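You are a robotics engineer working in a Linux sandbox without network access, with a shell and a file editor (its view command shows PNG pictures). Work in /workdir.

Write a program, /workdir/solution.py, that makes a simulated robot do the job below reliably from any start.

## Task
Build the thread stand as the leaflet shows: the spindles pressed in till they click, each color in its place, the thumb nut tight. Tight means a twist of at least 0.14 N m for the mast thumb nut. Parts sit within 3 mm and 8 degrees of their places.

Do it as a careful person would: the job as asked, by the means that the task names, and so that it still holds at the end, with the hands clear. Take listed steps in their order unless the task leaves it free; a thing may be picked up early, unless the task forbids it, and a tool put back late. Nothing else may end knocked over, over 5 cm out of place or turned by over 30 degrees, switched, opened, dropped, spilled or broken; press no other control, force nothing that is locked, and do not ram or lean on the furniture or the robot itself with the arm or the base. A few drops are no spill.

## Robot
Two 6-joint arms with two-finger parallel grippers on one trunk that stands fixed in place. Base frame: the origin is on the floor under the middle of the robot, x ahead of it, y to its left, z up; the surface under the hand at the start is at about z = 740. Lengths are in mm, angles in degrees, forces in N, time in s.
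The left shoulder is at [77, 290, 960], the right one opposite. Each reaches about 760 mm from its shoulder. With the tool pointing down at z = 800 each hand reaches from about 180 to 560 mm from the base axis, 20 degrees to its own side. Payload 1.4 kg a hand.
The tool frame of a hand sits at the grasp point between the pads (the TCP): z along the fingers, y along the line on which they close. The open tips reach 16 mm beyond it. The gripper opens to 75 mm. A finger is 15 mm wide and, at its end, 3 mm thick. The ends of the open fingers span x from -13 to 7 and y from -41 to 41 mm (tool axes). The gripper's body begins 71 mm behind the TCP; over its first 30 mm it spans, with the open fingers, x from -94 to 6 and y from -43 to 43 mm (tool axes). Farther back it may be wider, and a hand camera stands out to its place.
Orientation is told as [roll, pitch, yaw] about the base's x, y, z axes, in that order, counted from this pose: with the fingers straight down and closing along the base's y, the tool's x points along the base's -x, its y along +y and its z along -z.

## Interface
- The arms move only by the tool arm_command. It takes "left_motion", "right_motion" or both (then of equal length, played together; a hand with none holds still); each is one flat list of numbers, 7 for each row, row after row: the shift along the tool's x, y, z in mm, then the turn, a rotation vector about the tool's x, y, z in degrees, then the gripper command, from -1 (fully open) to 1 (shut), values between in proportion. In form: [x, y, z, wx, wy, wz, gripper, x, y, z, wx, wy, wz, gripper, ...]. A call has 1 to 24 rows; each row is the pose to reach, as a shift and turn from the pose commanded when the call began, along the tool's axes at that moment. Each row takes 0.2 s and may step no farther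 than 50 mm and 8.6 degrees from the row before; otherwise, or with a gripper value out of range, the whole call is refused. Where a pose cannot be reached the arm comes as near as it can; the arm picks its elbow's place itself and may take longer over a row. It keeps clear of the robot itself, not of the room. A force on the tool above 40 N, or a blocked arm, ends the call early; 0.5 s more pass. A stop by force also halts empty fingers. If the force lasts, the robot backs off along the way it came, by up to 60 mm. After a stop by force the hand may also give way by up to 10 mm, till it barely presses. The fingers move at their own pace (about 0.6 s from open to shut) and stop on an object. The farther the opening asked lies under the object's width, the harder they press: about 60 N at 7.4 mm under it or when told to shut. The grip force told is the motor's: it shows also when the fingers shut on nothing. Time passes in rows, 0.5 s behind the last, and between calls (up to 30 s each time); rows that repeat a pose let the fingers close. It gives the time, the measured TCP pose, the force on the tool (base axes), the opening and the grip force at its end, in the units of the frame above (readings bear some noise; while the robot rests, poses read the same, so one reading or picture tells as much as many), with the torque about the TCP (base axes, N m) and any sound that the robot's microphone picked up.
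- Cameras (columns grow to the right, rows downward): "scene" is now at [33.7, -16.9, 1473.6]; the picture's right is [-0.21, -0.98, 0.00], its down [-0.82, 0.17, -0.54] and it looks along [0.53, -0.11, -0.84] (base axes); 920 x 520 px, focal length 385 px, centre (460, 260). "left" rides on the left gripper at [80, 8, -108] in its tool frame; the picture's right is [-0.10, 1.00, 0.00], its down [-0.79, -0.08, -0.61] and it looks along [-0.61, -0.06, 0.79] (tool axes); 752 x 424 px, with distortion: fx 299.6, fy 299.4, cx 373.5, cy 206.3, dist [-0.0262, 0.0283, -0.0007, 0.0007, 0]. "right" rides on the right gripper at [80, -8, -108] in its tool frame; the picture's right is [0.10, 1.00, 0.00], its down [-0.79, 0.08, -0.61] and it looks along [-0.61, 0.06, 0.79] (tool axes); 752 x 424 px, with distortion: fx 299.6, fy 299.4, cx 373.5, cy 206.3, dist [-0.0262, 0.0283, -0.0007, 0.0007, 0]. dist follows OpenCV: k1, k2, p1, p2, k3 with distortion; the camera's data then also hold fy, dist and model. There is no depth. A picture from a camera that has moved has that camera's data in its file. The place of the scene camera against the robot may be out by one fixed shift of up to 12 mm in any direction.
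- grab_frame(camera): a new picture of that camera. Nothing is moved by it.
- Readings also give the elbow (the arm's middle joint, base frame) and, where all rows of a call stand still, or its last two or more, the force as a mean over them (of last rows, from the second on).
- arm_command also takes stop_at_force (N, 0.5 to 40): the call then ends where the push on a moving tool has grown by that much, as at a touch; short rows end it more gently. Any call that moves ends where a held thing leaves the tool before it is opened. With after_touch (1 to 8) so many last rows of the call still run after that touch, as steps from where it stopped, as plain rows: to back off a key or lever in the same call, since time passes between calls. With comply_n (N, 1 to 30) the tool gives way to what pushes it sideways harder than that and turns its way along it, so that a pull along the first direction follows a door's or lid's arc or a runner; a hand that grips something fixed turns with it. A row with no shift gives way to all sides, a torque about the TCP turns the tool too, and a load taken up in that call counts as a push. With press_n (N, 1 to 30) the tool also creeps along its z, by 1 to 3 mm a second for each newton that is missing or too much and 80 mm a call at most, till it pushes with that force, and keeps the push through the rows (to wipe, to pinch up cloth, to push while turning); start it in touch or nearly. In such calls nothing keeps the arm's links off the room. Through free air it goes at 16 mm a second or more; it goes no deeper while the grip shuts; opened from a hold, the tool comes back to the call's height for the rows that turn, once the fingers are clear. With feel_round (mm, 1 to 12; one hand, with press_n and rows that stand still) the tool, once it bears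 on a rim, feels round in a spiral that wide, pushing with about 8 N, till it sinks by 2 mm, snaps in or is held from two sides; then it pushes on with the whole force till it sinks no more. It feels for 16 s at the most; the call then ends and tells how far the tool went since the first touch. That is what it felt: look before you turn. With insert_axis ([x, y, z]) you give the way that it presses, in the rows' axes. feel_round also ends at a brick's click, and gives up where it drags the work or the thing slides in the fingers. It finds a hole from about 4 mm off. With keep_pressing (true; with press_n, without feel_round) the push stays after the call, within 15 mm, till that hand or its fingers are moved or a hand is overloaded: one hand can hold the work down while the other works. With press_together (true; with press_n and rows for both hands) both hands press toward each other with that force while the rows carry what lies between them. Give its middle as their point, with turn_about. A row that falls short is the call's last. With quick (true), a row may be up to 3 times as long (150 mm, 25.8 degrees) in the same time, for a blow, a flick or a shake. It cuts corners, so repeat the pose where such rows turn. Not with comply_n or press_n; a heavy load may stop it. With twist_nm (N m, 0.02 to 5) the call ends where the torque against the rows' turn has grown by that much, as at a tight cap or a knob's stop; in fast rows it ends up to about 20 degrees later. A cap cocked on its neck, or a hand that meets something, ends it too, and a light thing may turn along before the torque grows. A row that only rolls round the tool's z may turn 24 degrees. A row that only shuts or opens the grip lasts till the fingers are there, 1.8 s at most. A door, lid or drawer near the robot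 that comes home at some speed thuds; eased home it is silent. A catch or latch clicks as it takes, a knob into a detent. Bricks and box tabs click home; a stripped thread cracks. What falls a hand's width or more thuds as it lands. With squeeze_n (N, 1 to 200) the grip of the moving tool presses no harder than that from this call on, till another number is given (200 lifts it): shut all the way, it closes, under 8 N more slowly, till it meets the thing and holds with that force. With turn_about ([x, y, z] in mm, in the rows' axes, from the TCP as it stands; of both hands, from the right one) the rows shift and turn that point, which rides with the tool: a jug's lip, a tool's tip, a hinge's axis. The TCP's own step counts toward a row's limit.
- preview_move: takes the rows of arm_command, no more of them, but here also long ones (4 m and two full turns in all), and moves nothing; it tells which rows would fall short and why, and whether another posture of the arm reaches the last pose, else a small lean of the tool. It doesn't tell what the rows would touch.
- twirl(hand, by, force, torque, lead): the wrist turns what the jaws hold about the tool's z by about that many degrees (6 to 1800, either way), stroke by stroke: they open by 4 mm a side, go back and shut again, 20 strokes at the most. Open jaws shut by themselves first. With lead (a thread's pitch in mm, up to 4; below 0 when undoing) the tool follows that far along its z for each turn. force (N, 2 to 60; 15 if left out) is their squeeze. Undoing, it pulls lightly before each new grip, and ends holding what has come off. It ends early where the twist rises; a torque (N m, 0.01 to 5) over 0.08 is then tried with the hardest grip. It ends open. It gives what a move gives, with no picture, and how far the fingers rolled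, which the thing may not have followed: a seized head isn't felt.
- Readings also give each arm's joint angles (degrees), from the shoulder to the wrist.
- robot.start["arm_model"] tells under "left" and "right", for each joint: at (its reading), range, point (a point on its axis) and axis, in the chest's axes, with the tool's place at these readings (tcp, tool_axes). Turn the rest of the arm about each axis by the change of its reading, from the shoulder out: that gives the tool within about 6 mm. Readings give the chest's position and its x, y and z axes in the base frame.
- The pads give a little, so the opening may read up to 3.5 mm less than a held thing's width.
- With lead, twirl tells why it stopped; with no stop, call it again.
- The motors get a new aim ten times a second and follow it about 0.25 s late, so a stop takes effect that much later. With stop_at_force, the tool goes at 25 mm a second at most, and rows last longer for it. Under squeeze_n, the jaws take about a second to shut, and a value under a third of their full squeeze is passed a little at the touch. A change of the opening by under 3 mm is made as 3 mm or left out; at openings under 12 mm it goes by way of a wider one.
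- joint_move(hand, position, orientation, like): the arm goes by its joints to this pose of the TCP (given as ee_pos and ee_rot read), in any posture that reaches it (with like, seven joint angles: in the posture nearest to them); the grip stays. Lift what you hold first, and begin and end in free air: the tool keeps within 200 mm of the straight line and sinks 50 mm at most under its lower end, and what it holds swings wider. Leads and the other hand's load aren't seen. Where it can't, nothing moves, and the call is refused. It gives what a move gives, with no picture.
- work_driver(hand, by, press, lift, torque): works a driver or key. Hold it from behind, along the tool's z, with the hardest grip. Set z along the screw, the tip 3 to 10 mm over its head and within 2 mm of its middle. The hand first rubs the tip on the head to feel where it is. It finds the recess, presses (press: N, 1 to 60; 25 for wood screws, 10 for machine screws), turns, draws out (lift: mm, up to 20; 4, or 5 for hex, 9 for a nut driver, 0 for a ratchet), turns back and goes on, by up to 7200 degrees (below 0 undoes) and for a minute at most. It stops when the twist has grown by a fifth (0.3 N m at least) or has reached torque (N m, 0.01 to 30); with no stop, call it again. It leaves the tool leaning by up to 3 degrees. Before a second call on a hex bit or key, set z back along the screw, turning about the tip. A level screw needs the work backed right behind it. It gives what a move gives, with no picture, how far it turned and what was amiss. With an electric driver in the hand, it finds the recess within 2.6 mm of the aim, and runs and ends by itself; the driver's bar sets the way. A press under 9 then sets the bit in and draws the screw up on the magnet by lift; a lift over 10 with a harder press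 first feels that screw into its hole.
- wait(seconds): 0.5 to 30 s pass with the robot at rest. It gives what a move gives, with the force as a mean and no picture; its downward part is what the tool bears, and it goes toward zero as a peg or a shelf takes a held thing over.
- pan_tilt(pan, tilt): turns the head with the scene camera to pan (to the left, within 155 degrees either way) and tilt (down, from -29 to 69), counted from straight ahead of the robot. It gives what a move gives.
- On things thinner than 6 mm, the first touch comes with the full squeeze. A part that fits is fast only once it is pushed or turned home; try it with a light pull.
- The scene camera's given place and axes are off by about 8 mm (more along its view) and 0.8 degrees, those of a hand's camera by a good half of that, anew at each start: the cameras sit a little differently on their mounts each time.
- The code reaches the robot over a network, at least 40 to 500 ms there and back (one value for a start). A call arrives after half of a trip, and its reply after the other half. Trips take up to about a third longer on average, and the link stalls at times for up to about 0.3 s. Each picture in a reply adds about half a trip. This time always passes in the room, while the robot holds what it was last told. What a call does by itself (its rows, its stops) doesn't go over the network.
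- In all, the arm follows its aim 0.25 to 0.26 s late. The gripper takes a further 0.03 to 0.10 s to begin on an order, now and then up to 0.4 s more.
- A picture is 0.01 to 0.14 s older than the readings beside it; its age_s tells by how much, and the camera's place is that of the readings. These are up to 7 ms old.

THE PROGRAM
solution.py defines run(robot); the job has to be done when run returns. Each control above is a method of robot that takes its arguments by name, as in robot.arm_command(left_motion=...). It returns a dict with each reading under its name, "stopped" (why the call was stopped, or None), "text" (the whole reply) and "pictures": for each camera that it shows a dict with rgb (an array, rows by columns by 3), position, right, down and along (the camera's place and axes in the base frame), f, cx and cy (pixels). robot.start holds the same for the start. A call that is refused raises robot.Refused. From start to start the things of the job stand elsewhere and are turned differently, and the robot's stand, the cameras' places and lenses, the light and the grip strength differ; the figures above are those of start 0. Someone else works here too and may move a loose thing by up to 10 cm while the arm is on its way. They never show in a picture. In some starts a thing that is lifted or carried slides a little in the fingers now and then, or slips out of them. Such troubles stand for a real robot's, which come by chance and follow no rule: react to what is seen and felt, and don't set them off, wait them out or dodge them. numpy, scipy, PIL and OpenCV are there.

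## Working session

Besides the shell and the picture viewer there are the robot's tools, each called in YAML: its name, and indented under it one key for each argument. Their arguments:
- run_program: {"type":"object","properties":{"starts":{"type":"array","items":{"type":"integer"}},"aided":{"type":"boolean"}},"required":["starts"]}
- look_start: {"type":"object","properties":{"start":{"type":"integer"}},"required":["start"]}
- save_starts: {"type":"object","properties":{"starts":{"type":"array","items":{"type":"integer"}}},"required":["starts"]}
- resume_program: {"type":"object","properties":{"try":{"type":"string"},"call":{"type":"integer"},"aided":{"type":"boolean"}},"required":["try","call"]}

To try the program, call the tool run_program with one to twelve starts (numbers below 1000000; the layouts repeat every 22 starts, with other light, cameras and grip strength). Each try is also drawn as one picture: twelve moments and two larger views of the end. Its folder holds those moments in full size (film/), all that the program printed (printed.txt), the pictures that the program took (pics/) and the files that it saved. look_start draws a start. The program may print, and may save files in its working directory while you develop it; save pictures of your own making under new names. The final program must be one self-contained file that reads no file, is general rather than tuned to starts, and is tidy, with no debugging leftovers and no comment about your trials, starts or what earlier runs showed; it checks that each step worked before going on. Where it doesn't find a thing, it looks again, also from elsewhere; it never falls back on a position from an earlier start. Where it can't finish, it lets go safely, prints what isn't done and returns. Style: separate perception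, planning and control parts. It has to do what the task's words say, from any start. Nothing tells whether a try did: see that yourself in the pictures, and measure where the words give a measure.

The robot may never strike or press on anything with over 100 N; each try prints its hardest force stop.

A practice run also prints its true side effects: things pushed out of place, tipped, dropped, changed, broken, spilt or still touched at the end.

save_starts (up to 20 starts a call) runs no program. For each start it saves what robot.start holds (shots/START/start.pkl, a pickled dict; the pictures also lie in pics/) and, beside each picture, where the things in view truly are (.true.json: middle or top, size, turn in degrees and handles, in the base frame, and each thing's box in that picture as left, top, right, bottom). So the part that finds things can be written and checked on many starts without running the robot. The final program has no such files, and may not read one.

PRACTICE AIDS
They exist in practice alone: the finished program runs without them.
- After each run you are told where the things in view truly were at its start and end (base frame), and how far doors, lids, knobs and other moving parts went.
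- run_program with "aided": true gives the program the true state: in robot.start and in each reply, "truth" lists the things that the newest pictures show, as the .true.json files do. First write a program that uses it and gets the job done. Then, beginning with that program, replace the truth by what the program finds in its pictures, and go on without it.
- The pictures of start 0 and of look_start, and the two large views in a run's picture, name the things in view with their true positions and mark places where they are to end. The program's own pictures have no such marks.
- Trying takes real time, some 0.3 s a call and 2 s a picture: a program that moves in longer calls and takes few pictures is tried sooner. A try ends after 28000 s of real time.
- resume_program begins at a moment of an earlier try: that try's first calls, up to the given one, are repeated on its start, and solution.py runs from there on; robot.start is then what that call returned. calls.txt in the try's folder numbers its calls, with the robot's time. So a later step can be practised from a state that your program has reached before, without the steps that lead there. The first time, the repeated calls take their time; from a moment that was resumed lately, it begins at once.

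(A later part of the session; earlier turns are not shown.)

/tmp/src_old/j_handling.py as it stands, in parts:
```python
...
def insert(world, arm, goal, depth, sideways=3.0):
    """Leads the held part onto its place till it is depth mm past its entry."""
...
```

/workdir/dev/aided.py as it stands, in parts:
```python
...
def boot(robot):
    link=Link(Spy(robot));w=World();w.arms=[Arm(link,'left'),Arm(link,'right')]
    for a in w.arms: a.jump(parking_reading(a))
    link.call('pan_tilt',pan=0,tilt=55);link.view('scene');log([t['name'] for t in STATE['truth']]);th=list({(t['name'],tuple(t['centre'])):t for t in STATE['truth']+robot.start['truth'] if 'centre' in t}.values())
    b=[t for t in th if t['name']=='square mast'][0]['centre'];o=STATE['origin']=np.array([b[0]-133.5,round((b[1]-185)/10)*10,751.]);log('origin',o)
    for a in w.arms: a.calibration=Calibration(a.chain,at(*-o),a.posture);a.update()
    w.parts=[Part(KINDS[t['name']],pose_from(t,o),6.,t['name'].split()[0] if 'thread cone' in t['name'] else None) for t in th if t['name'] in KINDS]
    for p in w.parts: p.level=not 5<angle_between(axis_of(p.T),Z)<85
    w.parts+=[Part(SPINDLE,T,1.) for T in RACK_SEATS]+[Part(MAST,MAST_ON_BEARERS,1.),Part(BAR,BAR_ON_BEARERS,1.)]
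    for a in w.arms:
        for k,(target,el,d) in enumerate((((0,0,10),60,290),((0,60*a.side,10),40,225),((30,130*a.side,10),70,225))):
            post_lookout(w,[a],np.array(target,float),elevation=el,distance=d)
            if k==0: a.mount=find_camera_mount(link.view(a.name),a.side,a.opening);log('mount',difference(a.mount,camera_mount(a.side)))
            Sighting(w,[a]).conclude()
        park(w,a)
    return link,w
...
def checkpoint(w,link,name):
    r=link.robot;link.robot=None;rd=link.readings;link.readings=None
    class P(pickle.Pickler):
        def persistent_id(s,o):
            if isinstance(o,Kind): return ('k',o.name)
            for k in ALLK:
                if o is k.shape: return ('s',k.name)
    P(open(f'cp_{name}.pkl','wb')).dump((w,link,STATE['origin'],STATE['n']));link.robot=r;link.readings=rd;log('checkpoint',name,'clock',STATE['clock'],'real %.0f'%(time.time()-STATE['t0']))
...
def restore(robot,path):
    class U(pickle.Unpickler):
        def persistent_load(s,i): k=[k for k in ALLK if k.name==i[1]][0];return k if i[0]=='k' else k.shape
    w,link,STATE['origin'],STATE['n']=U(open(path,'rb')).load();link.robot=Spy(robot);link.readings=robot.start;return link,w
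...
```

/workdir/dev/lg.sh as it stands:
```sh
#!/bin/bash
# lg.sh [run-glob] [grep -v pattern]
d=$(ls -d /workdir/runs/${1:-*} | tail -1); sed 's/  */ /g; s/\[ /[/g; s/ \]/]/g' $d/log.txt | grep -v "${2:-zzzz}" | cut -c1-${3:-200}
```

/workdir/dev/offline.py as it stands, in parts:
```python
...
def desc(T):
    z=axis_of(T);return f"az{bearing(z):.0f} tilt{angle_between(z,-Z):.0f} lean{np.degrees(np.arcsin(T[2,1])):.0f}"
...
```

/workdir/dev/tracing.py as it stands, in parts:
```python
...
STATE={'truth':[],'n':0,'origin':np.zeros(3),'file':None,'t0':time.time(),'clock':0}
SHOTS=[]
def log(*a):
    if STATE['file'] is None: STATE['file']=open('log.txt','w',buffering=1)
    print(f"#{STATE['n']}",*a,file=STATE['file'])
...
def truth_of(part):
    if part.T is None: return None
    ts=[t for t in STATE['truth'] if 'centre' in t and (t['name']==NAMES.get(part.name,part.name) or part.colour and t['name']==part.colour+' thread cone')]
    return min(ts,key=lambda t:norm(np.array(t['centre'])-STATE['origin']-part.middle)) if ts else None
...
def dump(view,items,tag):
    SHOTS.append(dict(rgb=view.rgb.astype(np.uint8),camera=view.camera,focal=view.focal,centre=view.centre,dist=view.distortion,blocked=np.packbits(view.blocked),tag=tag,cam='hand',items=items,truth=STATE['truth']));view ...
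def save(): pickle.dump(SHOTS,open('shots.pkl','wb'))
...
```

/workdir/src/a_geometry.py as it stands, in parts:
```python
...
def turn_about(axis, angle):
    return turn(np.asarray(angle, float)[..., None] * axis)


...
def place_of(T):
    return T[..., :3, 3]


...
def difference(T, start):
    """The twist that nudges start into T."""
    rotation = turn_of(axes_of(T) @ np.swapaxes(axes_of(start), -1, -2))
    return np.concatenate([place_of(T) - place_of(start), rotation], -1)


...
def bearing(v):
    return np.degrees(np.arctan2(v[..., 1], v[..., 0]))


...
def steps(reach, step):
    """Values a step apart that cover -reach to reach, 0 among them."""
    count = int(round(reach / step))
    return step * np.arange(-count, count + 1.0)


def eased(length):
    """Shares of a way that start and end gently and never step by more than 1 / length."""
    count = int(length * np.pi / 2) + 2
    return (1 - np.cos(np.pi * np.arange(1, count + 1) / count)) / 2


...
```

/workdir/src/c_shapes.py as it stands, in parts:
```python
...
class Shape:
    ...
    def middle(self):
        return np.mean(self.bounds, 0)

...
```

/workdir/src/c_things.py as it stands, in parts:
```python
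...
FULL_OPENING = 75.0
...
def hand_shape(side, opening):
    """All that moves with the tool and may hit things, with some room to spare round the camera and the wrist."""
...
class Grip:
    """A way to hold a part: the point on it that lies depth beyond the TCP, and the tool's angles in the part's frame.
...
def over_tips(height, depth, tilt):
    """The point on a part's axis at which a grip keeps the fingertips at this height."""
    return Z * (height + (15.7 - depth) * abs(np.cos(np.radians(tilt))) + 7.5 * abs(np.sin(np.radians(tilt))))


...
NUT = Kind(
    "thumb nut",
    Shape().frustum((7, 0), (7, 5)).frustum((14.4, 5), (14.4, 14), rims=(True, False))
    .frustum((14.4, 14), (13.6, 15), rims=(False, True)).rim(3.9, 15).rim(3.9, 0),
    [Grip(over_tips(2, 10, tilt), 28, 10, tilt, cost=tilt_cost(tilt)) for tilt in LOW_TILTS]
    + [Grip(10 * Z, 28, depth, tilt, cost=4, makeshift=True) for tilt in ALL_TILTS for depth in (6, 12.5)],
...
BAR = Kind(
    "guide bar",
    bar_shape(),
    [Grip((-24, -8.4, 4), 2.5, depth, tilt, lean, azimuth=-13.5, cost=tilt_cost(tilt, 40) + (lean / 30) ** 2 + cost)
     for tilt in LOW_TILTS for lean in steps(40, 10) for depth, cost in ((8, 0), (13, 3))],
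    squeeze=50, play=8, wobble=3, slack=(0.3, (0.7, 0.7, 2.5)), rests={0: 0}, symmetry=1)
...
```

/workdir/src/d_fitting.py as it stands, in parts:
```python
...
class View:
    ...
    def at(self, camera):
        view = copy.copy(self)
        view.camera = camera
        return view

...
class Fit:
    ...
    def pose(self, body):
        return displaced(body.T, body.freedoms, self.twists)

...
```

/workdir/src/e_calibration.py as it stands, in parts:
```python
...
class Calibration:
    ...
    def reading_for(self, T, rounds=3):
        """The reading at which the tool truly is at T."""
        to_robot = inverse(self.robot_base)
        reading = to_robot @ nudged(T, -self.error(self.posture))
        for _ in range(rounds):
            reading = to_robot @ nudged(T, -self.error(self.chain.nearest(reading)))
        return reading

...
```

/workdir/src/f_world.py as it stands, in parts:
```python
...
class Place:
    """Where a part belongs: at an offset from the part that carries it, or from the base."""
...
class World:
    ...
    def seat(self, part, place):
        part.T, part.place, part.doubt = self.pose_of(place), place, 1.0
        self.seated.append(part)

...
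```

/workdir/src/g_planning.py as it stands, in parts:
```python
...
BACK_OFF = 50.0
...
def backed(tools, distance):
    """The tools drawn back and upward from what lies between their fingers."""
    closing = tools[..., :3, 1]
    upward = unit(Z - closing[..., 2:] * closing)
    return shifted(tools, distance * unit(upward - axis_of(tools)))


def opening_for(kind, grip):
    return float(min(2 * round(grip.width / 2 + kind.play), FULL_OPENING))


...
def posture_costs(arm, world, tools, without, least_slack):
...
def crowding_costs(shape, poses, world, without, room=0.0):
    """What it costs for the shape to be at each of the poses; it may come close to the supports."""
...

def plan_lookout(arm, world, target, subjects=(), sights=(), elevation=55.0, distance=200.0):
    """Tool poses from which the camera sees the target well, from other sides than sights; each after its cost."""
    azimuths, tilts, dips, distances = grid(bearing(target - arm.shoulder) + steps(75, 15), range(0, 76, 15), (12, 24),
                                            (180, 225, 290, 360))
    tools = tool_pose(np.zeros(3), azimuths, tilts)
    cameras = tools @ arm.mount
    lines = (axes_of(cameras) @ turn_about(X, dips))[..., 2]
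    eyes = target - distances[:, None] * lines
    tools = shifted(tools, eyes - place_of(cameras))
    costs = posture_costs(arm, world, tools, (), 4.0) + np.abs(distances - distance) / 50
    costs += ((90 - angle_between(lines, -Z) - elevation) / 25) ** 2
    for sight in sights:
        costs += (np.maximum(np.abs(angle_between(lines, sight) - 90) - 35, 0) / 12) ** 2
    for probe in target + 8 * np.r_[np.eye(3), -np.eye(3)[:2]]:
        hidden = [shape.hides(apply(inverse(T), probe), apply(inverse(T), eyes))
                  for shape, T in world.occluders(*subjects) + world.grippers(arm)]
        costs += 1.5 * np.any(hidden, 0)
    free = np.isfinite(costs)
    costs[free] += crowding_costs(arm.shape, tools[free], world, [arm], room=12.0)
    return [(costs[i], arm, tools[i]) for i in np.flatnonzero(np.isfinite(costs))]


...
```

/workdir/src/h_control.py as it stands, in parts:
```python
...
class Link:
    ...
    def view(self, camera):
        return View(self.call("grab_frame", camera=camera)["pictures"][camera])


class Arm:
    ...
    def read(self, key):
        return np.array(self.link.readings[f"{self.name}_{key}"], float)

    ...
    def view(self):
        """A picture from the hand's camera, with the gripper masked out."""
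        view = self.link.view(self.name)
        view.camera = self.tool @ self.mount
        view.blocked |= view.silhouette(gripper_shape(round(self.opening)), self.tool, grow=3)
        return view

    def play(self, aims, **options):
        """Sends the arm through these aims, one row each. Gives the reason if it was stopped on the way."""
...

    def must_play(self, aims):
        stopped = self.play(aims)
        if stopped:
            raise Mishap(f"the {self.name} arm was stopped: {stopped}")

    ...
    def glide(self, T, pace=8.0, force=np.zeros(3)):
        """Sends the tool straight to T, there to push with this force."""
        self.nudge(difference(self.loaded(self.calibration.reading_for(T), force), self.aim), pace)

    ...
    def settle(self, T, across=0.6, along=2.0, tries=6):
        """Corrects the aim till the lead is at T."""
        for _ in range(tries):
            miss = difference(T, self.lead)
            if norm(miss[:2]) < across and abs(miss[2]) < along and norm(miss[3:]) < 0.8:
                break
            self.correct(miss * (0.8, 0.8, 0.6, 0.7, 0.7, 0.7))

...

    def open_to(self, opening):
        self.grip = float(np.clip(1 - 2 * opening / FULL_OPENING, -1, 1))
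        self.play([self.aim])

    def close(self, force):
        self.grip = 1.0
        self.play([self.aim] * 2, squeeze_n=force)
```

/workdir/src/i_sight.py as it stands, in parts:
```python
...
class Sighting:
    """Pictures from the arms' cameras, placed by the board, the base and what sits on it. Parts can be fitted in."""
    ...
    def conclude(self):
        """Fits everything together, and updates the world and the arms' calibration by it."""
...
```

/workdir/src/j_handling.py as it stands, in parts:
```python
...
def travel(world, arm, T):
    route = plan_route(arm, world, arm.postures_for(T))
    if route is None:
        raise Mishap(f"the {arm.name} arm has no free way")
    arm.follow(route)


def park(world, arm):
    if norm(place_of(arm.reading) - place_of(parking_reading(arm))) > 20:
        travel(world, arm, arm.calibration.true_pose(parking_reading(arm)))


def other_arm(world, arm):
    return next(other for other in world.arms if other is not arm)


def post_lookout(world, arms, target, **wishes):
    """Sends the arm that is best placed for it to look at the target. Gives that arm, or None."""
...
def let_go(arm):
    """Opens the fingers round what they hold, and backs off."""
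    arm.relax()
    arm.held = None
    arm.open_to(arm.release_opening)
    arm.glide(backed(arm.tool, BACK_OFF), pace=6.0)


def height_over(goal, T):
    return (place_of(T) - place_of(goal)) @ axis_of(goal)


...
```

resume_program:
  try: "018_start11"
  call: 147
  aided: true

```text
start 11: the program ran to its end; ended at 288 s after 18 calls; force stops 0; side effects: wj mast nut is still touched; picture: runs/019_start11/film.png
truly, at the start (base frame, mm): cone holder middle [566.0, 268.0, 765.0], turned 33.0 degrees; red thread cone middle [570.0, -309.0, 780.0], turned 59.0 degrees; cone holder middle [417.0, 263.0, 762.0], turned -17.0 degrees; yellow thread cone middle [507.0, -376.0, 769.0], turned -5.0 degrees; cone holder middle [473.0, 386.0, 765.0], turned 144.0 degrees; blue thread cone middle [474.0, -234.0, 780.0], turned 144.0 degrees; square mast middle [638.0, 214.0, 765.0], turned 44.0 degrees; guide bar middle [627.0, -170.0, 763.0], turned -90.0 degrees; wound bobbin middle [628.0, 55.0, 757.0], turned -90.0 degrees; spindle middle [473.0, 282.0, 797.0], turned -90.0 degrees; spindle middle [473.0, 240.0, 797.0], turned -90.0 degrees; spindle middle [473.0, 198.0, 797.0], turned -90.0 degrees; mast thumb nut middle [396.0, -28.0, 747.0], turned 95.0 degrees; thread stand base middle [505.0, 30.0, 771.0], turned -90.0 degrees; thread stand parts board middle [558.0, 30.0, 753.0], turned -90.0 degrees
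truly, at the end (base frame, mm): cone holder middle [566.0, 268.0, 765.0], turned 33.0 degrees; red thread cone middle [570.0, -309.0, 780.0], turned 59.0 degrees; cone holder middle [417.0, 263.0, 762.0], turned -17.0 degrees; yellow thread cone middle [507.0, -376.0, 769.0], turned -5.0 degrees; cone holder middle [473.0, 386.0, 765.0], turned 144.0 degrees; blue thread cone middle [474.0, -234.0, 780.0], turned 144.0 degrees; square mast middle [540.0, 29.0, 866.0], turned -2.0 degrees; guide bar middle [508.0, 29.0, 955.0], turned -92.0 degrees; wound bobbin middle [628.0, 55.0, 757.0], turned -90.0 degrees; spindle middle [473.0, 282.0, 797.0], turned -90.0 degrees; spindle middle [473.0, 240.0, 797.0], turned -90.0 degrees; spindle middle [473.0, 198.0, 797.0], turned -90.0 degrees; mast thumb nut middle [538.0, 28.0, 973.0], turned 37.0 degrees; thread stand base middle [502.0, 30.0, 771.0], turned -91.0 degrees; thread stand parts board middle [558.0, 30.0, 753.0], turned -90.0 degrees
truly, parts that move: jar sealer head slides from 0 (shut) to 36 (open) mm: 0.2 at the start, 0.2 to 0.2 on the way, 0.2 at the end
```

```bash
cd /workdir; dev/lg.sh "019*" zzz 200
```

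```text
#148 bear off[0. -0.02 12.33 0.31 0.02 -0.1] push[-0.21 -0.33 0.37] F[0.7 0.9 -0.4] w26.6
#149 truth bar [5.5 0. 204.] y-92.0 t0 nut [36.5 -1. 228.] y98.0 t0 base [-2.5 0. 20.] y-91.0 t0
#150 bear off[-3.5 -2.51 5.36 -0.38 0.95 0.06] push[0.21 0.17 -0.74] F[1.8 0.7 1.2] w26.6
#151 truth bar [3.5 -3. 204.] y-91.0 t1 nut [33.5 -3. 222.] y98.0 t1 base [-2.5 0. 20.] y-91.0 t0
#152 bear off[-4.42 -2.99 4.28 -0.41 0.89 -0.04] push[-0.01 -0.1 -2.76] F[0.5 0.7 2.5] w26.6
#153 truth bar [2.5 -3. 203.] y-91.0 t1 nut [32.5 -4. 222.] y98.0 t1 base [-2.5 0. 20.] y-91.0 t0
#153 az 49.59619780751476
#154 turn off[0.58 -0.89 5.32 -0.53 0.24 29.01] push[-0.83 -0.89 -1.13] F[-2. 0.4 -0.4] w26.9 [0.04 0.02 -0.3]
#155 truth bar [5.5 -4. 204.] y-87.0 t0 nut [35.5 -2. 222.] y106.0 t0 base [-2.5 0. 20.] y-91.0 t0
#156 turn off[-0.83 -2.62 4.64 0.11 0.44 -4.68] push[-0.95 -0.61 -1.52] F[1.2 0. 2.5] w26.9 [0. -0.03 0.01]
#157 truth bar [5.5 -2. 204.] y-92.0 t1 nut [35.5 -3. 222.] y72.0 t1 base [-2.5 0. 20.] y-91.0 t0
#158 turn off[-2.79 -0.57 4.88 0.37 0.68 -39.85] push[-0.73 -0.01 -1.7] F[-0.4 -1.1 0.4] w26.9 [0. -0.07 0.03]
#159 truth bar [3.5 -1. 204.] y-92.0 t1 nut [33.5 -3. 222.] y37.0 t1 base [-2.5 0. 20.] y-91.0 t0
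#160 bear off[-1.71 -0.39 5.89 0.36 0.42 -39.98] push[-0.24 -0.07 1.47] F[-2.6 -1.1 -1.3] w26.9
#161 truth bar [3.5 -1. 204.] y-92.0 t1 nut [33.5 -2. 222.] y36.0 t1 base [-2.5 0. 20.] y-91.0 t0
#162 bear off[-2.01 -1.12 5.59 0.4 0.47 -39.97] push[0.06 0.18 -1.05] F[3.5 1.8 3.1] w26.9
#163 truth bar [3.5 -1. 204.] y-92.0 t1 nut [33.5 -2. 222.] y37.0 t1 base [-2.5 0. 20.] y-91.0 t0
#164 look 0 r sup 0.68/69 0.67/48 0.68/211 ign 1 tw [0.97 -0.69 0.22 -0.21 -0.01 0.02]
#165 look 1 l sup 0.49/13 0.67/24 0.66/177 ign 1 tw [0.25 0.04 0.05 -0.02 0. 0.]
#165 checkpoint nut2 clock 287.5 real 448
```

```bash
cd /workdir; python3 - <<'E'
import sys;sys.path.insert(0,'dev');from ed import *
sub('src/g_planning.py','def plan_lookout','''def plan_strokes(world, nut):
    """An arm, and the grip and the turns about the nut's axis with which it can best turn the nut clockwise."""
    plans, without = [], [nut, *world.arms]
    for arm in world.arms:
        angles = bearing(place_of(nut.T) - arm.shoulder) + steps(90, 3)[::-1]
        for tilt in (45, 50, 55, 60, 65, 70):
            grip = Grip(over_tips(4.5, 7, tilt), 28, 7, tilt)
            tools = pose(turn_about(Z, angles), place_of(nut.T)) @ grip.holding
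            costs = posture_costs(arm, world, tools, without, 7.0)
            costs += crowding_costs(hand_shape(arm.side, opening_for(NUT, grip)), tools, world, without)
            free = np.flatnonzero(np.isfinite(costs))
            run = max(np.split(free, np.flatnonzero(np.diff(free) > 1) + 1), key=len)
            while len(run) > 38:
                run = run[1:] if costs[run[0]] > costs[run[-1]] else run[:-1]
            if len(run) > 8:
                plans.append((tilt / 5 - len(run), arm, grip, angles[run[0]], angles[run[-1]]))
    return min(plans, key=lambda plan: plan[0])[1:] if plans else None


def plan_lookout''')
sub('src/h_control.py','''    def open_to(self, opening):
        self.grip = float(np.clip(1 - 2 * opening / FULL_OPENING, -1, 1))
        self.play([self.aim])

    def close(self, force):
        self.grip = 1.0
        self.play([self.aim] * 2, squeeze_n=force)
''','''    def open_to(self, opening, then=()):
        self.grip = float(np.clip(1 - 2 * opening / FULL_OPENING, -1, 1))
        self.must_play([self.aim, *then])

    def close(self, force, then=()):
        self.grip = 1.0
        self.must_play([self.aim, self.aim, *then], squeeze_n=force)
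''')
sub('src/h_control.py','''    def must_play(self, aims):
        stopped = self.play(aims)''','''    def must_play(self, aims, **options):
        stopped = self.play(aims, **options)''')
E
cat > solution.py <<'E'
import sys;sys.path.insert(0,'/workdir/dev')
from aided import *
def tr(): log('   truth',*[f"{t['name'][-4:]} {np.array(t['centre'])-STATE['origin']} y{t['yaw']} t{t['tilt']}" for t in STATE['truth'] if t['name'] in('mast thumb nut','guide bar','thread stand base')])
def run(robot):
  try:
    link,w=restore(robot,'/workdir/runs/019_start11/cp_nut2.pkl');of=lambda k:[p for p in w.parts if p.kind is k]
    n=of(NUT)[0];b=of(BAR)[0];a=[a for a in w.arms if a.held][0];h=other_arm(w,a)
    let_go(a);w.seat(n,Place(at(0,0,13.5),b))
    a,grip,first,last=plan_strokes(w,n);log(a.name,first,last,desc(grip.holding))
    def tools(an): return pose(turn_about(Z,an),place_of(n.T))@grip.holding
    def look():
        Sighting(w,[a]).conclude();n.place.offset=at(0,0,height_over(b.T,n.T));log('   height %.2f'%(n.place.offset[2,3]-8));tr()
    a.open_to(42);travel(w,a,backed(tools(first),BACK_OFF));look();a.glide(tools(first),5.);sq=[25,25,35,50,70]
    for k in range(26):
        look();a.settle(tools(first),1.5,1.5,3);log('start',difference(a.tool,tools(first)))
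        an=first+(last-first)*eased(13.7)[:22]
        aims=a.calibration.reading_for(tools(an))
        a.close(sq[0],aims);log('turn',k,sq[0],difference(a.tool,tools(last)),a.push,a.read('ft_torque'),a.opening)
        if a.read('ft_torque')[2]>.15:
            if len(sq)==5: checkpoint(w,link,'tight')
            sq.pop(0)
        a.open_to(42,aims[::-1])
        if not sq: break
    look();a.glide(backed(a.tool,BACK_OFF));park(w,a);park(w,h)
  except Exception: log(traceback.format_exc())
  finally: save()
E
```

```text
(no output)
```

resume_program:
  try: "019_start11"
  call: 165
  aided: true

```text
start 11: the program ran to its end; ended at 295 s after 4 calls; force stops 0; side effects: none; picture: runs/020_start11/film.png
truly, at the start (base frame, mm): cone holder middle [566.0, 268.0, 765.0], turned 33.0 degrees; red thread cone middle [570.0, -309.0, 780.0], turned 59.0 degrees; cone holder middle [417.0, 263.0, 762.0], turned -17.0 degrees; yellow thread cone middle [507.0, -376.0, 769.0], turned -5.0 degrees; cone holder middle [473.0, 386.0, 765.0], turned 144.0 degrees; blue thread cone middle [474.0, -234.0, 780.0], turned 144.0 degrees; square mast middle [638.0, 214.0, 765.0], turned 44.0 degrees; guide bar middle [627.0, -170.0, 763.0], turned -90.0 degrees; wound bobbin middle [628.0, 55.0, 757.0], turned -90.0 degrees; spindle middle [473.0, 282.0, 797.0], turned -90.0 degrees; spindle middle [473.0, 240.0, 797.0], turned -90.0 degrees; spindle middle [473.0, 198.0, 797.0], turned -90.0 degrees; mast thumb nut middle [396.0, -28.0, 747.0], turned 95.0 degrees; thread stand base middle [505.0, 30.0, 771.0], turned -90.0 degrees; thread stand parts board middle [558.0, 30.0, 753.0], turned -90.0 degrees
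truly, at the end (base frame, mm): cone holder middle [566.0, 268.0, 765.0], turned 33.0 degrees; red thread cone middle [570.0, -309.0, 780.0], turned 59.0 degrees; cone holder middle [417.0, 263.0, 762.0], turned -17.0 degrees; yellow thread cone middle [507.0, -376.0, 769.0], turned -5.0 degrees; cone holder middle [473.0, 386.0, 765.0], turned 144.0 degrees; blue thread cone middle [474.0, -234.0, 780.0], turned 144.0 degrees; square mast middle [541.0, 30.0, 866.0], turned -2.0 degrees; guide bar middle [511.0, 30.0, 955.0], turned -92.0 degrees; wound bobbin middle [628.0, 55.0, 757.0], turned -90.0 degrees; spindle middle [473.0, 282.0, 797.0], turned -90.0 degrees; spindle middle [473.0, 240.0, 797.0], turned -90.0 degrees; spindle middle [473.0, 198.0, 797.0], turned -90.0 degrees; mast thumb nut middle [541.0, 30.0, 973.0], turned 37.0 degrees; thread stand base middle [502.0, 30.0, 771.0], turned -91.0 degrees; thread stand parts board middle [558.0, 30.0, 753.0], turned -90.0 degrees
```

```bash
cd /workdir; dev/lg.sh "020*" " look " 200; head -3 runs/019_start11/calls.txt; tail -2 runs/019_start11/calls.txt
```

```text
#168 left 27.406748395153755 -83.59325160484624 az0 tilt55 lean0
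#169 Traceback (most recent call last):
 File "solution.py", line 13, in run
 a.open_to(42);travel(w,a,backed(tools(first),BACK_OFF));look();a.glide(tools(first),5.);sq=[25,25,35,50,70]
 ~~~~~~^^^^^^^^^^^^^^^^^^^^^^^^^^^^^^^^^^^
 File "/workdir/src/j_handling.py", line 22, in travel
 raise Mishap(f"the {arm.name} arm has no free way")
f_world.Mishap: the left arm has no free way

1 1.4 s joint_move
2 3.1 s joint_move
3 4.2 s pan_tilt
164 287.9 s grab_frame
165 288.2 s grab_frame
```

```bash
cd /workdir; sed -i 's/    a.open_to(42);travel/    h=other_arm(w,a);park(w,h);a.open_to(42);travel/' solution.py
```

```text
(no output)
```

resume_program:
  try: "019_start11"
  call: 165
  aided: true

```text
start 11: the program ran to its end; ended at 703 s after 144 calls; force stops 0; side effects: none; picture: runs/021_start11/film.png
truly, at the start (base frame, mm): cone holder middle [566.0, 268.0, 765.0], turned 33.0 degrees; red thread cone middle [570.0, -309.0, 780.0], turned 59.0 degrees; cone holder middle [417.0, 263.0, 762.0], turned -17.0 degrees; yellow thread cone middle [507.0, -376.0, 769.0], turned -5.0 degrees; cone holder middle [473.0, 386.0, 765.0], turned 144.0 degrees; blue thread cone middle [474.0, -234.0, 780.0], turned 144.0 degrees; square mast middle [638.0, 214.0, 765.0], turned 44.0 degrees; guide bar middle [627.0, -170.0, 763.0], turned -90.0 degrees; wound bobbin middle [628.0, 55.0, 757.0], turned -90.0 degrees; spindle middle [473.0, 282.0, 797.0], turned -90.0 degrees; spindle middle [473.0, 240.0, 797.0], turned -90.0 degrees; spindle middle [473.0, 198.0, 797.0], turned -90.0 degrees; mast thumb nut middle [396.0, -28.0, 747.0], turned 95.0 degrees; thread stand base middle [505.0, 30.0, 771.0], turned -90.0 degrees; thread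 stand parts board middle [558.0, 30.0, 753.0], turned -90.0 degrees
truly, at the end (base frame, mm): cone holder middle [566.0, 268.0, 765.0], turned 33.0 degrees; red thread cone middle [570.0, -309.0, 780.0], turned 59.0 degrees; cone holder middle [416.0, 263.0, 762.0], turned -17.0 degrees; yellow thread cone middle [507.0, -376.0, 769.0], turned -5.0 degrees; cone holder middle [473.0, 386.0, 765.0], turned 144.0 degrees; blue thread cone middle [474.0, -234.0, 780.0], turned 144.0 degrees; square mast middle [540.0, 56.0, 866.0], turned -71.0 degrees; guide bar middle [533.0, 85.0, 955.0], turned -166.0 degrees; wound bobbin middle [628.0, 55.0, 757.0], turned -90.0 degrees; spindle middle [473.0, 282.0, 797.0], turned -90.0 degrees; spindle middle [473.0, 240.0, 797.0], turned -90.0 degrees; spindle middle [473.0, 198.0, 797.0], turned -90.0 degrees; mast thumb nut middle [540.0, 56.0, 966.0], turned -119.0 degrees; jar sealer middle [365.0, 830.0, 970.0], turned 0.0 degrees
```

```bash
cd /workdir; dev/lg.sh "021*" " look " 200
```

```text
#168 left 27.406748395153755 -83.59325160484624 az0 tilt55 lean0
#173 height 5.50
#173 truth bar [6.5 0. 204.] y-92.0 t0 nut [36.5 0. 222.] y37.0 t0 base [-2.5 0. 20.] y-91.0 t0
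#176 height 5.61
#176 truth bar [6.5 0. 204.] y-92.0 t0 nut [36.5 0. 222.] y37.0 t0 base [-2.5 0. 20.] y-91.0 t0
#179 start [0.28 -0.46 1.36 -0.25 -0.1 0.02]
#180 turn 0 25 [-1.72 0.04 -0.69 0.54 0.02 0.57] [0.3 -0.2 0.] [-0.06 -0.02 0.06] 26.6
#182 height 5.00
#182 truth bar [5.5 1. 204.] y-94.0 t0 nut [36.5 -1. 221.] y-73.0 t0 base [-2.5 0. 20.] y-91.0 t0
#185 start [0.34 0.17 -1.24 0.15 0.12 -0.09]
#186 turn 1 25 [-0.36 0.14 -1.97 1.1 -0.58 0.87] [-0.15 -0.31 0.31] [-0.03 -0.05 0.07] 26.6
#188 height 4.96
#188 truth bar [5.5 1. 204.] y-93.0 t0 nut [36.5 0. 221.] y177.0 t0 base [-2.5 0. 20.] y-91.0 t0
#189 start [0.06 -1.02 0.71 -0.13 -0.05 -0.35]
#190 turn 2 25 [-2.3 -1.36 -1.15 0.5 0.1 0.67] [0.21 -0.25 0.07] [0.07 0. 0.06] 26.9
#192 height 4.79
#192 truth bar [5.5 2. 204.] y-94.0 t0 nut [36.5 0. 221.] y68.0 t0 base [-2.5 0. 20.] y-91.0 t0
#194 start [-0.31 -0.93 -0.39 -0.07 -0.06 -0.05]
#195 turn 3 25 [-1.46 -1.73 -2.19 0.56 -0.18 0.49] [-0.05 -0. 0.3] [-0.02 -0.03 0.03] 26.6
#197 height 4.25
#197 truth bar [5.5 2. 204.] y-95.0 t0 nut [36.5 -1. 220.] y-41.0 t0 base [-2.5 0. 20.] y-91.0 t0
#200 start [0.13 0.11 -4.54 0.31 0.22 0.02]
#201 turn 4 25 [0.16 0.13 -4.08 1.01 -0.54 0.68] [-0.34 -0.19 0.67] [0.03 -0.13 0.04] 26.9
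#203 height 3.98
#203 truth bar [5.5 2. 204.] y-95.0 t0 nut [36.5 -1. 220.] y-152.0 t0 base [-2.5 0. 20.] y-91.0 t0
#205 start [0.63 -0.4 -0.93 0.09 -0.05 0.09]
#206 turn 5 25 [-0.64 -0.94 -0.89 0.61 0.01 0.85] [-0.08 -0.25 0.08] [0.04 0. 0.03] 26.9
#208 height 3.62
#208 truth bar [5.5 2. 204.] y-96.0 t0 nut [36.5 -1. 220.] y99.0 t0 base [-2.5 0. 20.] y-91.0 t0
#209 start [1.12 -0.44 1.1 0.14 -0.14 0.02]
#210 turn 6 25 [-0.61 0.3 -5.39 1.14 -0.16 0.79] [-0.26 -0.18 0.86] [0.03 -0.07 0.03] 26.6
#212 height 3.28
#212 truth bar [5.5 3. 204.] y-96.0 t0 nut [36.5 0. 219.] y-9.0 t0 base [-2.5 0. 20.] y-91.0 t0
#215 start [0.47 -0.2 -1.85 0.1 -0.04 0.04]
#216 turn 7 25 [-1.75 -1.28 2. 0.55 -0.3 0.75] [0.26 -0.47 -0.47] [0.04 0.01 0.03] 26.9
#218 height 3.23
#218 truth bar [5.5 2. 204.] y-94.0 t0 nut [36.5 0. 219.] y-119.0 t0 base [-2.5 0. 20.] y-91.0 t0
#219 start [0.08 -0.39 1.41 -0. -0.1 -0.25]
#220 turn 8 25 [-1.22 -0.34 -1.66 0.6 0.13 0.78] [0.08 -0.15 0.19] [0.05 0.05 0.04] 26.9
#222 height 2.74
#222 truth bar [5.5 3. 204.] y-97.0 t0 nut [36.5 -1. 219.] y131.0 t0 base [-2.5 0. 20.] y-91.0 t0
#223 start [0.54 0.48 -0.27 -0.06 0. 0.03]
#224 turn 9 25 [-1.4 -2.14 -0.37 0.38 -0.56 0.56] [-0.03 -0.01 0.06] [-0.05 -0.02 0.04] 26.2
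#226 height 2.58
#226 truth bar [5.5 3. 204.] y-96.0 t0 nut [36.5 0. 218.] y22.0 t0 base [-2.5 0. 20.] y-91.0 t0
#227 start [-1.15 -0.34 0.81 0.01 -0.14 -0.46]
#228 turn 10 25 [-0.76 -1.64 0.75 0.71 -0.09 0.9] [0.02 -0.25 -0.24] [-0.03 -0.01 0.05] 26.9
#230 height 2.19
#230 truth bar [5.5 2. 204.] y-96.0 t0 nut [36.5 -1. 218.] y-88.0 t0 base [-2.5 0. 20.] y-91.0 t0
#231 start [1.16 -0.73 -0.61 -0.07 0.06 0.05]
#232 turn 11 25 [-1.23 -1.45 -0.49 0.81 -0.02 0.52] [0.04 -0.22 -0.01] [-0.03 -0.02 0.07] 26.9
#234 height 1.80
#234 truth bar [5.5 2. 204.] y-96.0 t0 nut [36.5 -1. 218.] y162.0 t0 base [-2.5 0. 20.] y-91.0 t0
#237 start [0.08 -0.16 -1.24 0.36 0.18 -0.07]
#238 turn 12 25 [-1.29 -1.89 -2.01 0.81 -0.02 0.52] [-0.09 0.03 0.31] [-0.03 -0.08 0.] 26.2
#240 height 1.62
#240 truth bar [5.5 2. 204.] y-95.0 t0 nut [36.5 0. 218.] y52.0 t0 base [-2.5 0. 20.] y-91.0 t0
#241 start [0.08 0.35 -1. -0.01 0.27 -0.45]
#242 turn 13 25 [0.2 0.61 -3.64 1.04 -0.11 0.59] [-0.22 -0.34 0.47] [-0.04 -0.05 0.05] 26.9
#244 height 1.31
#244 truth bar [5.5 3. 204.] y-96.0 t0 nut [36.5 0. 217.] y-58.0 t0 base [-2.5 0. 20.] y-91.0 t0
#247 start [-1.09 -0.68 0.1 0.16 0.3 0.16]
#248 turn 14 25 [-1.56 -1.01 -0.03 0.5 -0.07 0.8] [0.15 -0.37 -0.13] [0.05 0.01 0.02] 26.9
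#250 height 0.95
#250 truth bar [5.5 3. 204.] y-96.0 t0 nut [36.5 0. 217.] y-168.0 t0 base [-2.5 0. 20.] y-91.0 t0
#251 start [-0.24 0.32 1.41 -0.1 0.02 -0.52]
#252 turn 15 25 [-0.71 -0.81 -3.82 0.91 -0.01 0.72] [-0.2 -0.06 0.63] [-0.04 -0.11 0.06] 26.6
#254 height 0.60
#254 truth bar [5.5 3. 204.] y-96.0 t0 nut [36.5 0. 217.] y83.0 t0 base [-2.5 0. 20.] y-91.0 t0
#257 start [-0.21 -0.78 -6.47 0.45 0.29 0.19]
#258 turn 16 25 [0. -0.37 -0.17 0.51 -0.06 0.7] [-0.09 -0.45 -0.15] [0.03 -0.01 0.03] 26.9
#260 height 0.30
#260 truth bar [5.5 3. 204.] y-96.0 t0 nut [35.5 0. 216.] y-28.0 t0 base [-2.5 0. 20.] y-91.0 t0
#263 start [-0.47 -0.45 0.2 0.11 0.11 -0.19]
#264 turn 17 25 [-0.49 -0.1 0.81 0.6 -0.11 0.99] [0.06 -0.46 -0.23] [-0.02 -0.02 0.06] 26.9
#266 height 0.02
#266 truth bar [5.5 3. 204.] y-97.0 t0 nut [36.5 -1. 216.] y-138.0 t0 base [-2.5 0. 20.] y-91.0 t0
#268 start [0.97 -0.68 -0.36 -0. 0.12 0.03]
#269 turn 18 25 [-0.37 -0.51 -2.83 0.59 0.12 0.56] [-0.19 -0.07 0.45] [0. -0.05 0.01] 26.6
#271 height -0.32
#271 truth bar [5.5 3. 204.] y-97.0 t0 nut [36.5 0. 216.] y112.0 t0 base [-2.5 0. 20.] y-91.0 t0
#272 start [0.81 -1.01 0.99 0.03 -0.07 0.25]
#273 turn 19 25 [-0.19 0.51 -3.01 1.1 0.03 0.73] [-0.16 -0.43 0.38] [-0.05 -0.08 0.19] 26.9
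#273 checkpoint tight clock 597.9 real 622
#275 height -0.34
#275 truth bar [5.5 3. 204.] y-98.0 t0 nut [36.5 -1. 215.] y3.0 t0 base [-2.5 0. 20.] y-91.0 t0
#278 start [0.72 -0.73 -0.86 0.13 -0.02 0.2]
#279 turn 20 25 [-0.58 -0.4 -3.1 0.55 0.25 0.9] [-0.14 -0.15 0.42] [0.07 -0.02 0.22] 26.6
#281 height -0.46
#281 truth bar [5.5 4. 204.] y-98.0 t0 nut [35.5 -1. 215.] y-44.0 t0 base [-2.5 0. 20.] y-91.0 t0
#282 start [0.73 -0.92 1.27 -0.17 -0.05 -0.07]
#283 turn 21 35 [-0.75 1.85 -0.65 1.31 0.37 1.44] [0.21 -1.04 -0.23] [0.07 -0.08 0.29] 26.9
#285 height -0.56
#285 truth bar [5.5 3. 204.] y-98.0 t0 nut [35.5 -1. 215.] y-45.0 t0 base [-2.5 0. 20.] y-91.0 t0
#285 start [-0.39 1.42 0.73 0.11 0.16 -0.77]
#286 turn 22 50 [2.71 9.89 1.38 1.72 0.59 3.1] [0.27 -2.99 -1.07] [0.04 -0.15 0.53] 25.9
#288 height -0.56
#288 truth bar [22.5 59. 203.] y-165.0 t2 nut [30.5 29. 215.] y-119.0 t2 base [23.5 62. 20.] y-161.0 t0
#291 start [0.53 -4.51 -0.12 -0.78 -0.32 -0.45]
#292 turn 23 70 [-2.57 -2.02 1.98 0.19 -0.11 0.68] [0.42 -0.25 -0.47] [0.03 -0.01 0.01] 0.0
#294 height -0.56
#294 truth bar [24.5 54. 204.] y-166.0 t1 nut [31.5 25. 215.] y-119.0 t1 base [23.5 62. 20.] y-161.0 t0
#297 start [2.04 0.04 8.06 -0.23 -1.33 0.06]
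#298 turn 24 70 [-2.46 -2.87 1.95 0.42 -0.14 0.27] [0.3 -0.06 -0.37] [0.01 -0.01 0.04] 0.0
#300 height -0.56
#300 truth bar [23.5 54. 204.] y-166.0 t1 nut [31.5 25. 215.] y-119.0 t1 base [23.5 62. 20.] y-161.0 t0
#303 start [2.62 -0.29 9.82 -0.17 -1.52 0.33]
#304 turn 25 70 [-1.94 -3.45 1.92 0.19 -0.1 0.58] [0.15 0.09 -0.32] [0.01 0.1 0.04] 0.0
#306 height -0.56
#306 truth bar [24.5 54. 204.] y-166.0 t1 nut [32.5 25. 215.] y-119.0 t1 base [23.5 62. 20.] y-161.0 t0
```

```bash
cd /workdir; python3 - <<'E'
import sys;sys.path.insert(0,'dev');from ed import *
sub('dev/aided.py',"link.view('scene');log([t['name'] for t in STATE['truth']]);","dump(link.view('scene'),[],'scene');SHOTS[-1]['cam']='scene';")
sub('dev/tracing.py',"truth=STATE['truth']))","truth=STATE['truth'],origin=STATE['origin'],occ=[T for s,T in view.occluders]))")
E
cat > solution.py <<'E'
import sys;sys.path.insert(0,'/workdir/dev')
from aided import *
def run(robot):
  try:
    link,w=boot(robot)
    for p in sorted(w.parts,key=lambda p:-p.middle[1]):
        if p.doubt<2: continue
        a=post_lookout(w,w.arms,p.middle,subjects=[p])
        if a is None: log('NO LOOKOUT',p.name);continue
        Sighting(w,[a]).conclude();SHOTS[-1]['subject']=truth_of(p);SHOTS[-1]['tag']=p.name;SHOTS[-1]['guess']=p.T
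    log('real %.0f'%(time.time()-STATE['t0']),STATE['clock'])
  except Exception: log(traceback.format_exc())
  finally: save()
E
export OMP_NUM_THREADS=1 OPENBLAS_NUM_THREADS=1; for i in 0 16 21; do python3 dev/fake.py $i; grep -A12 "Trace" /tmp/fake/log.txt; grep "NO L\|real" /tmp/fake/log.txt; done
```

```text
#44 real 14 69.4
#44 real 11 63.80000000000001
#42 real 11 67.0
```

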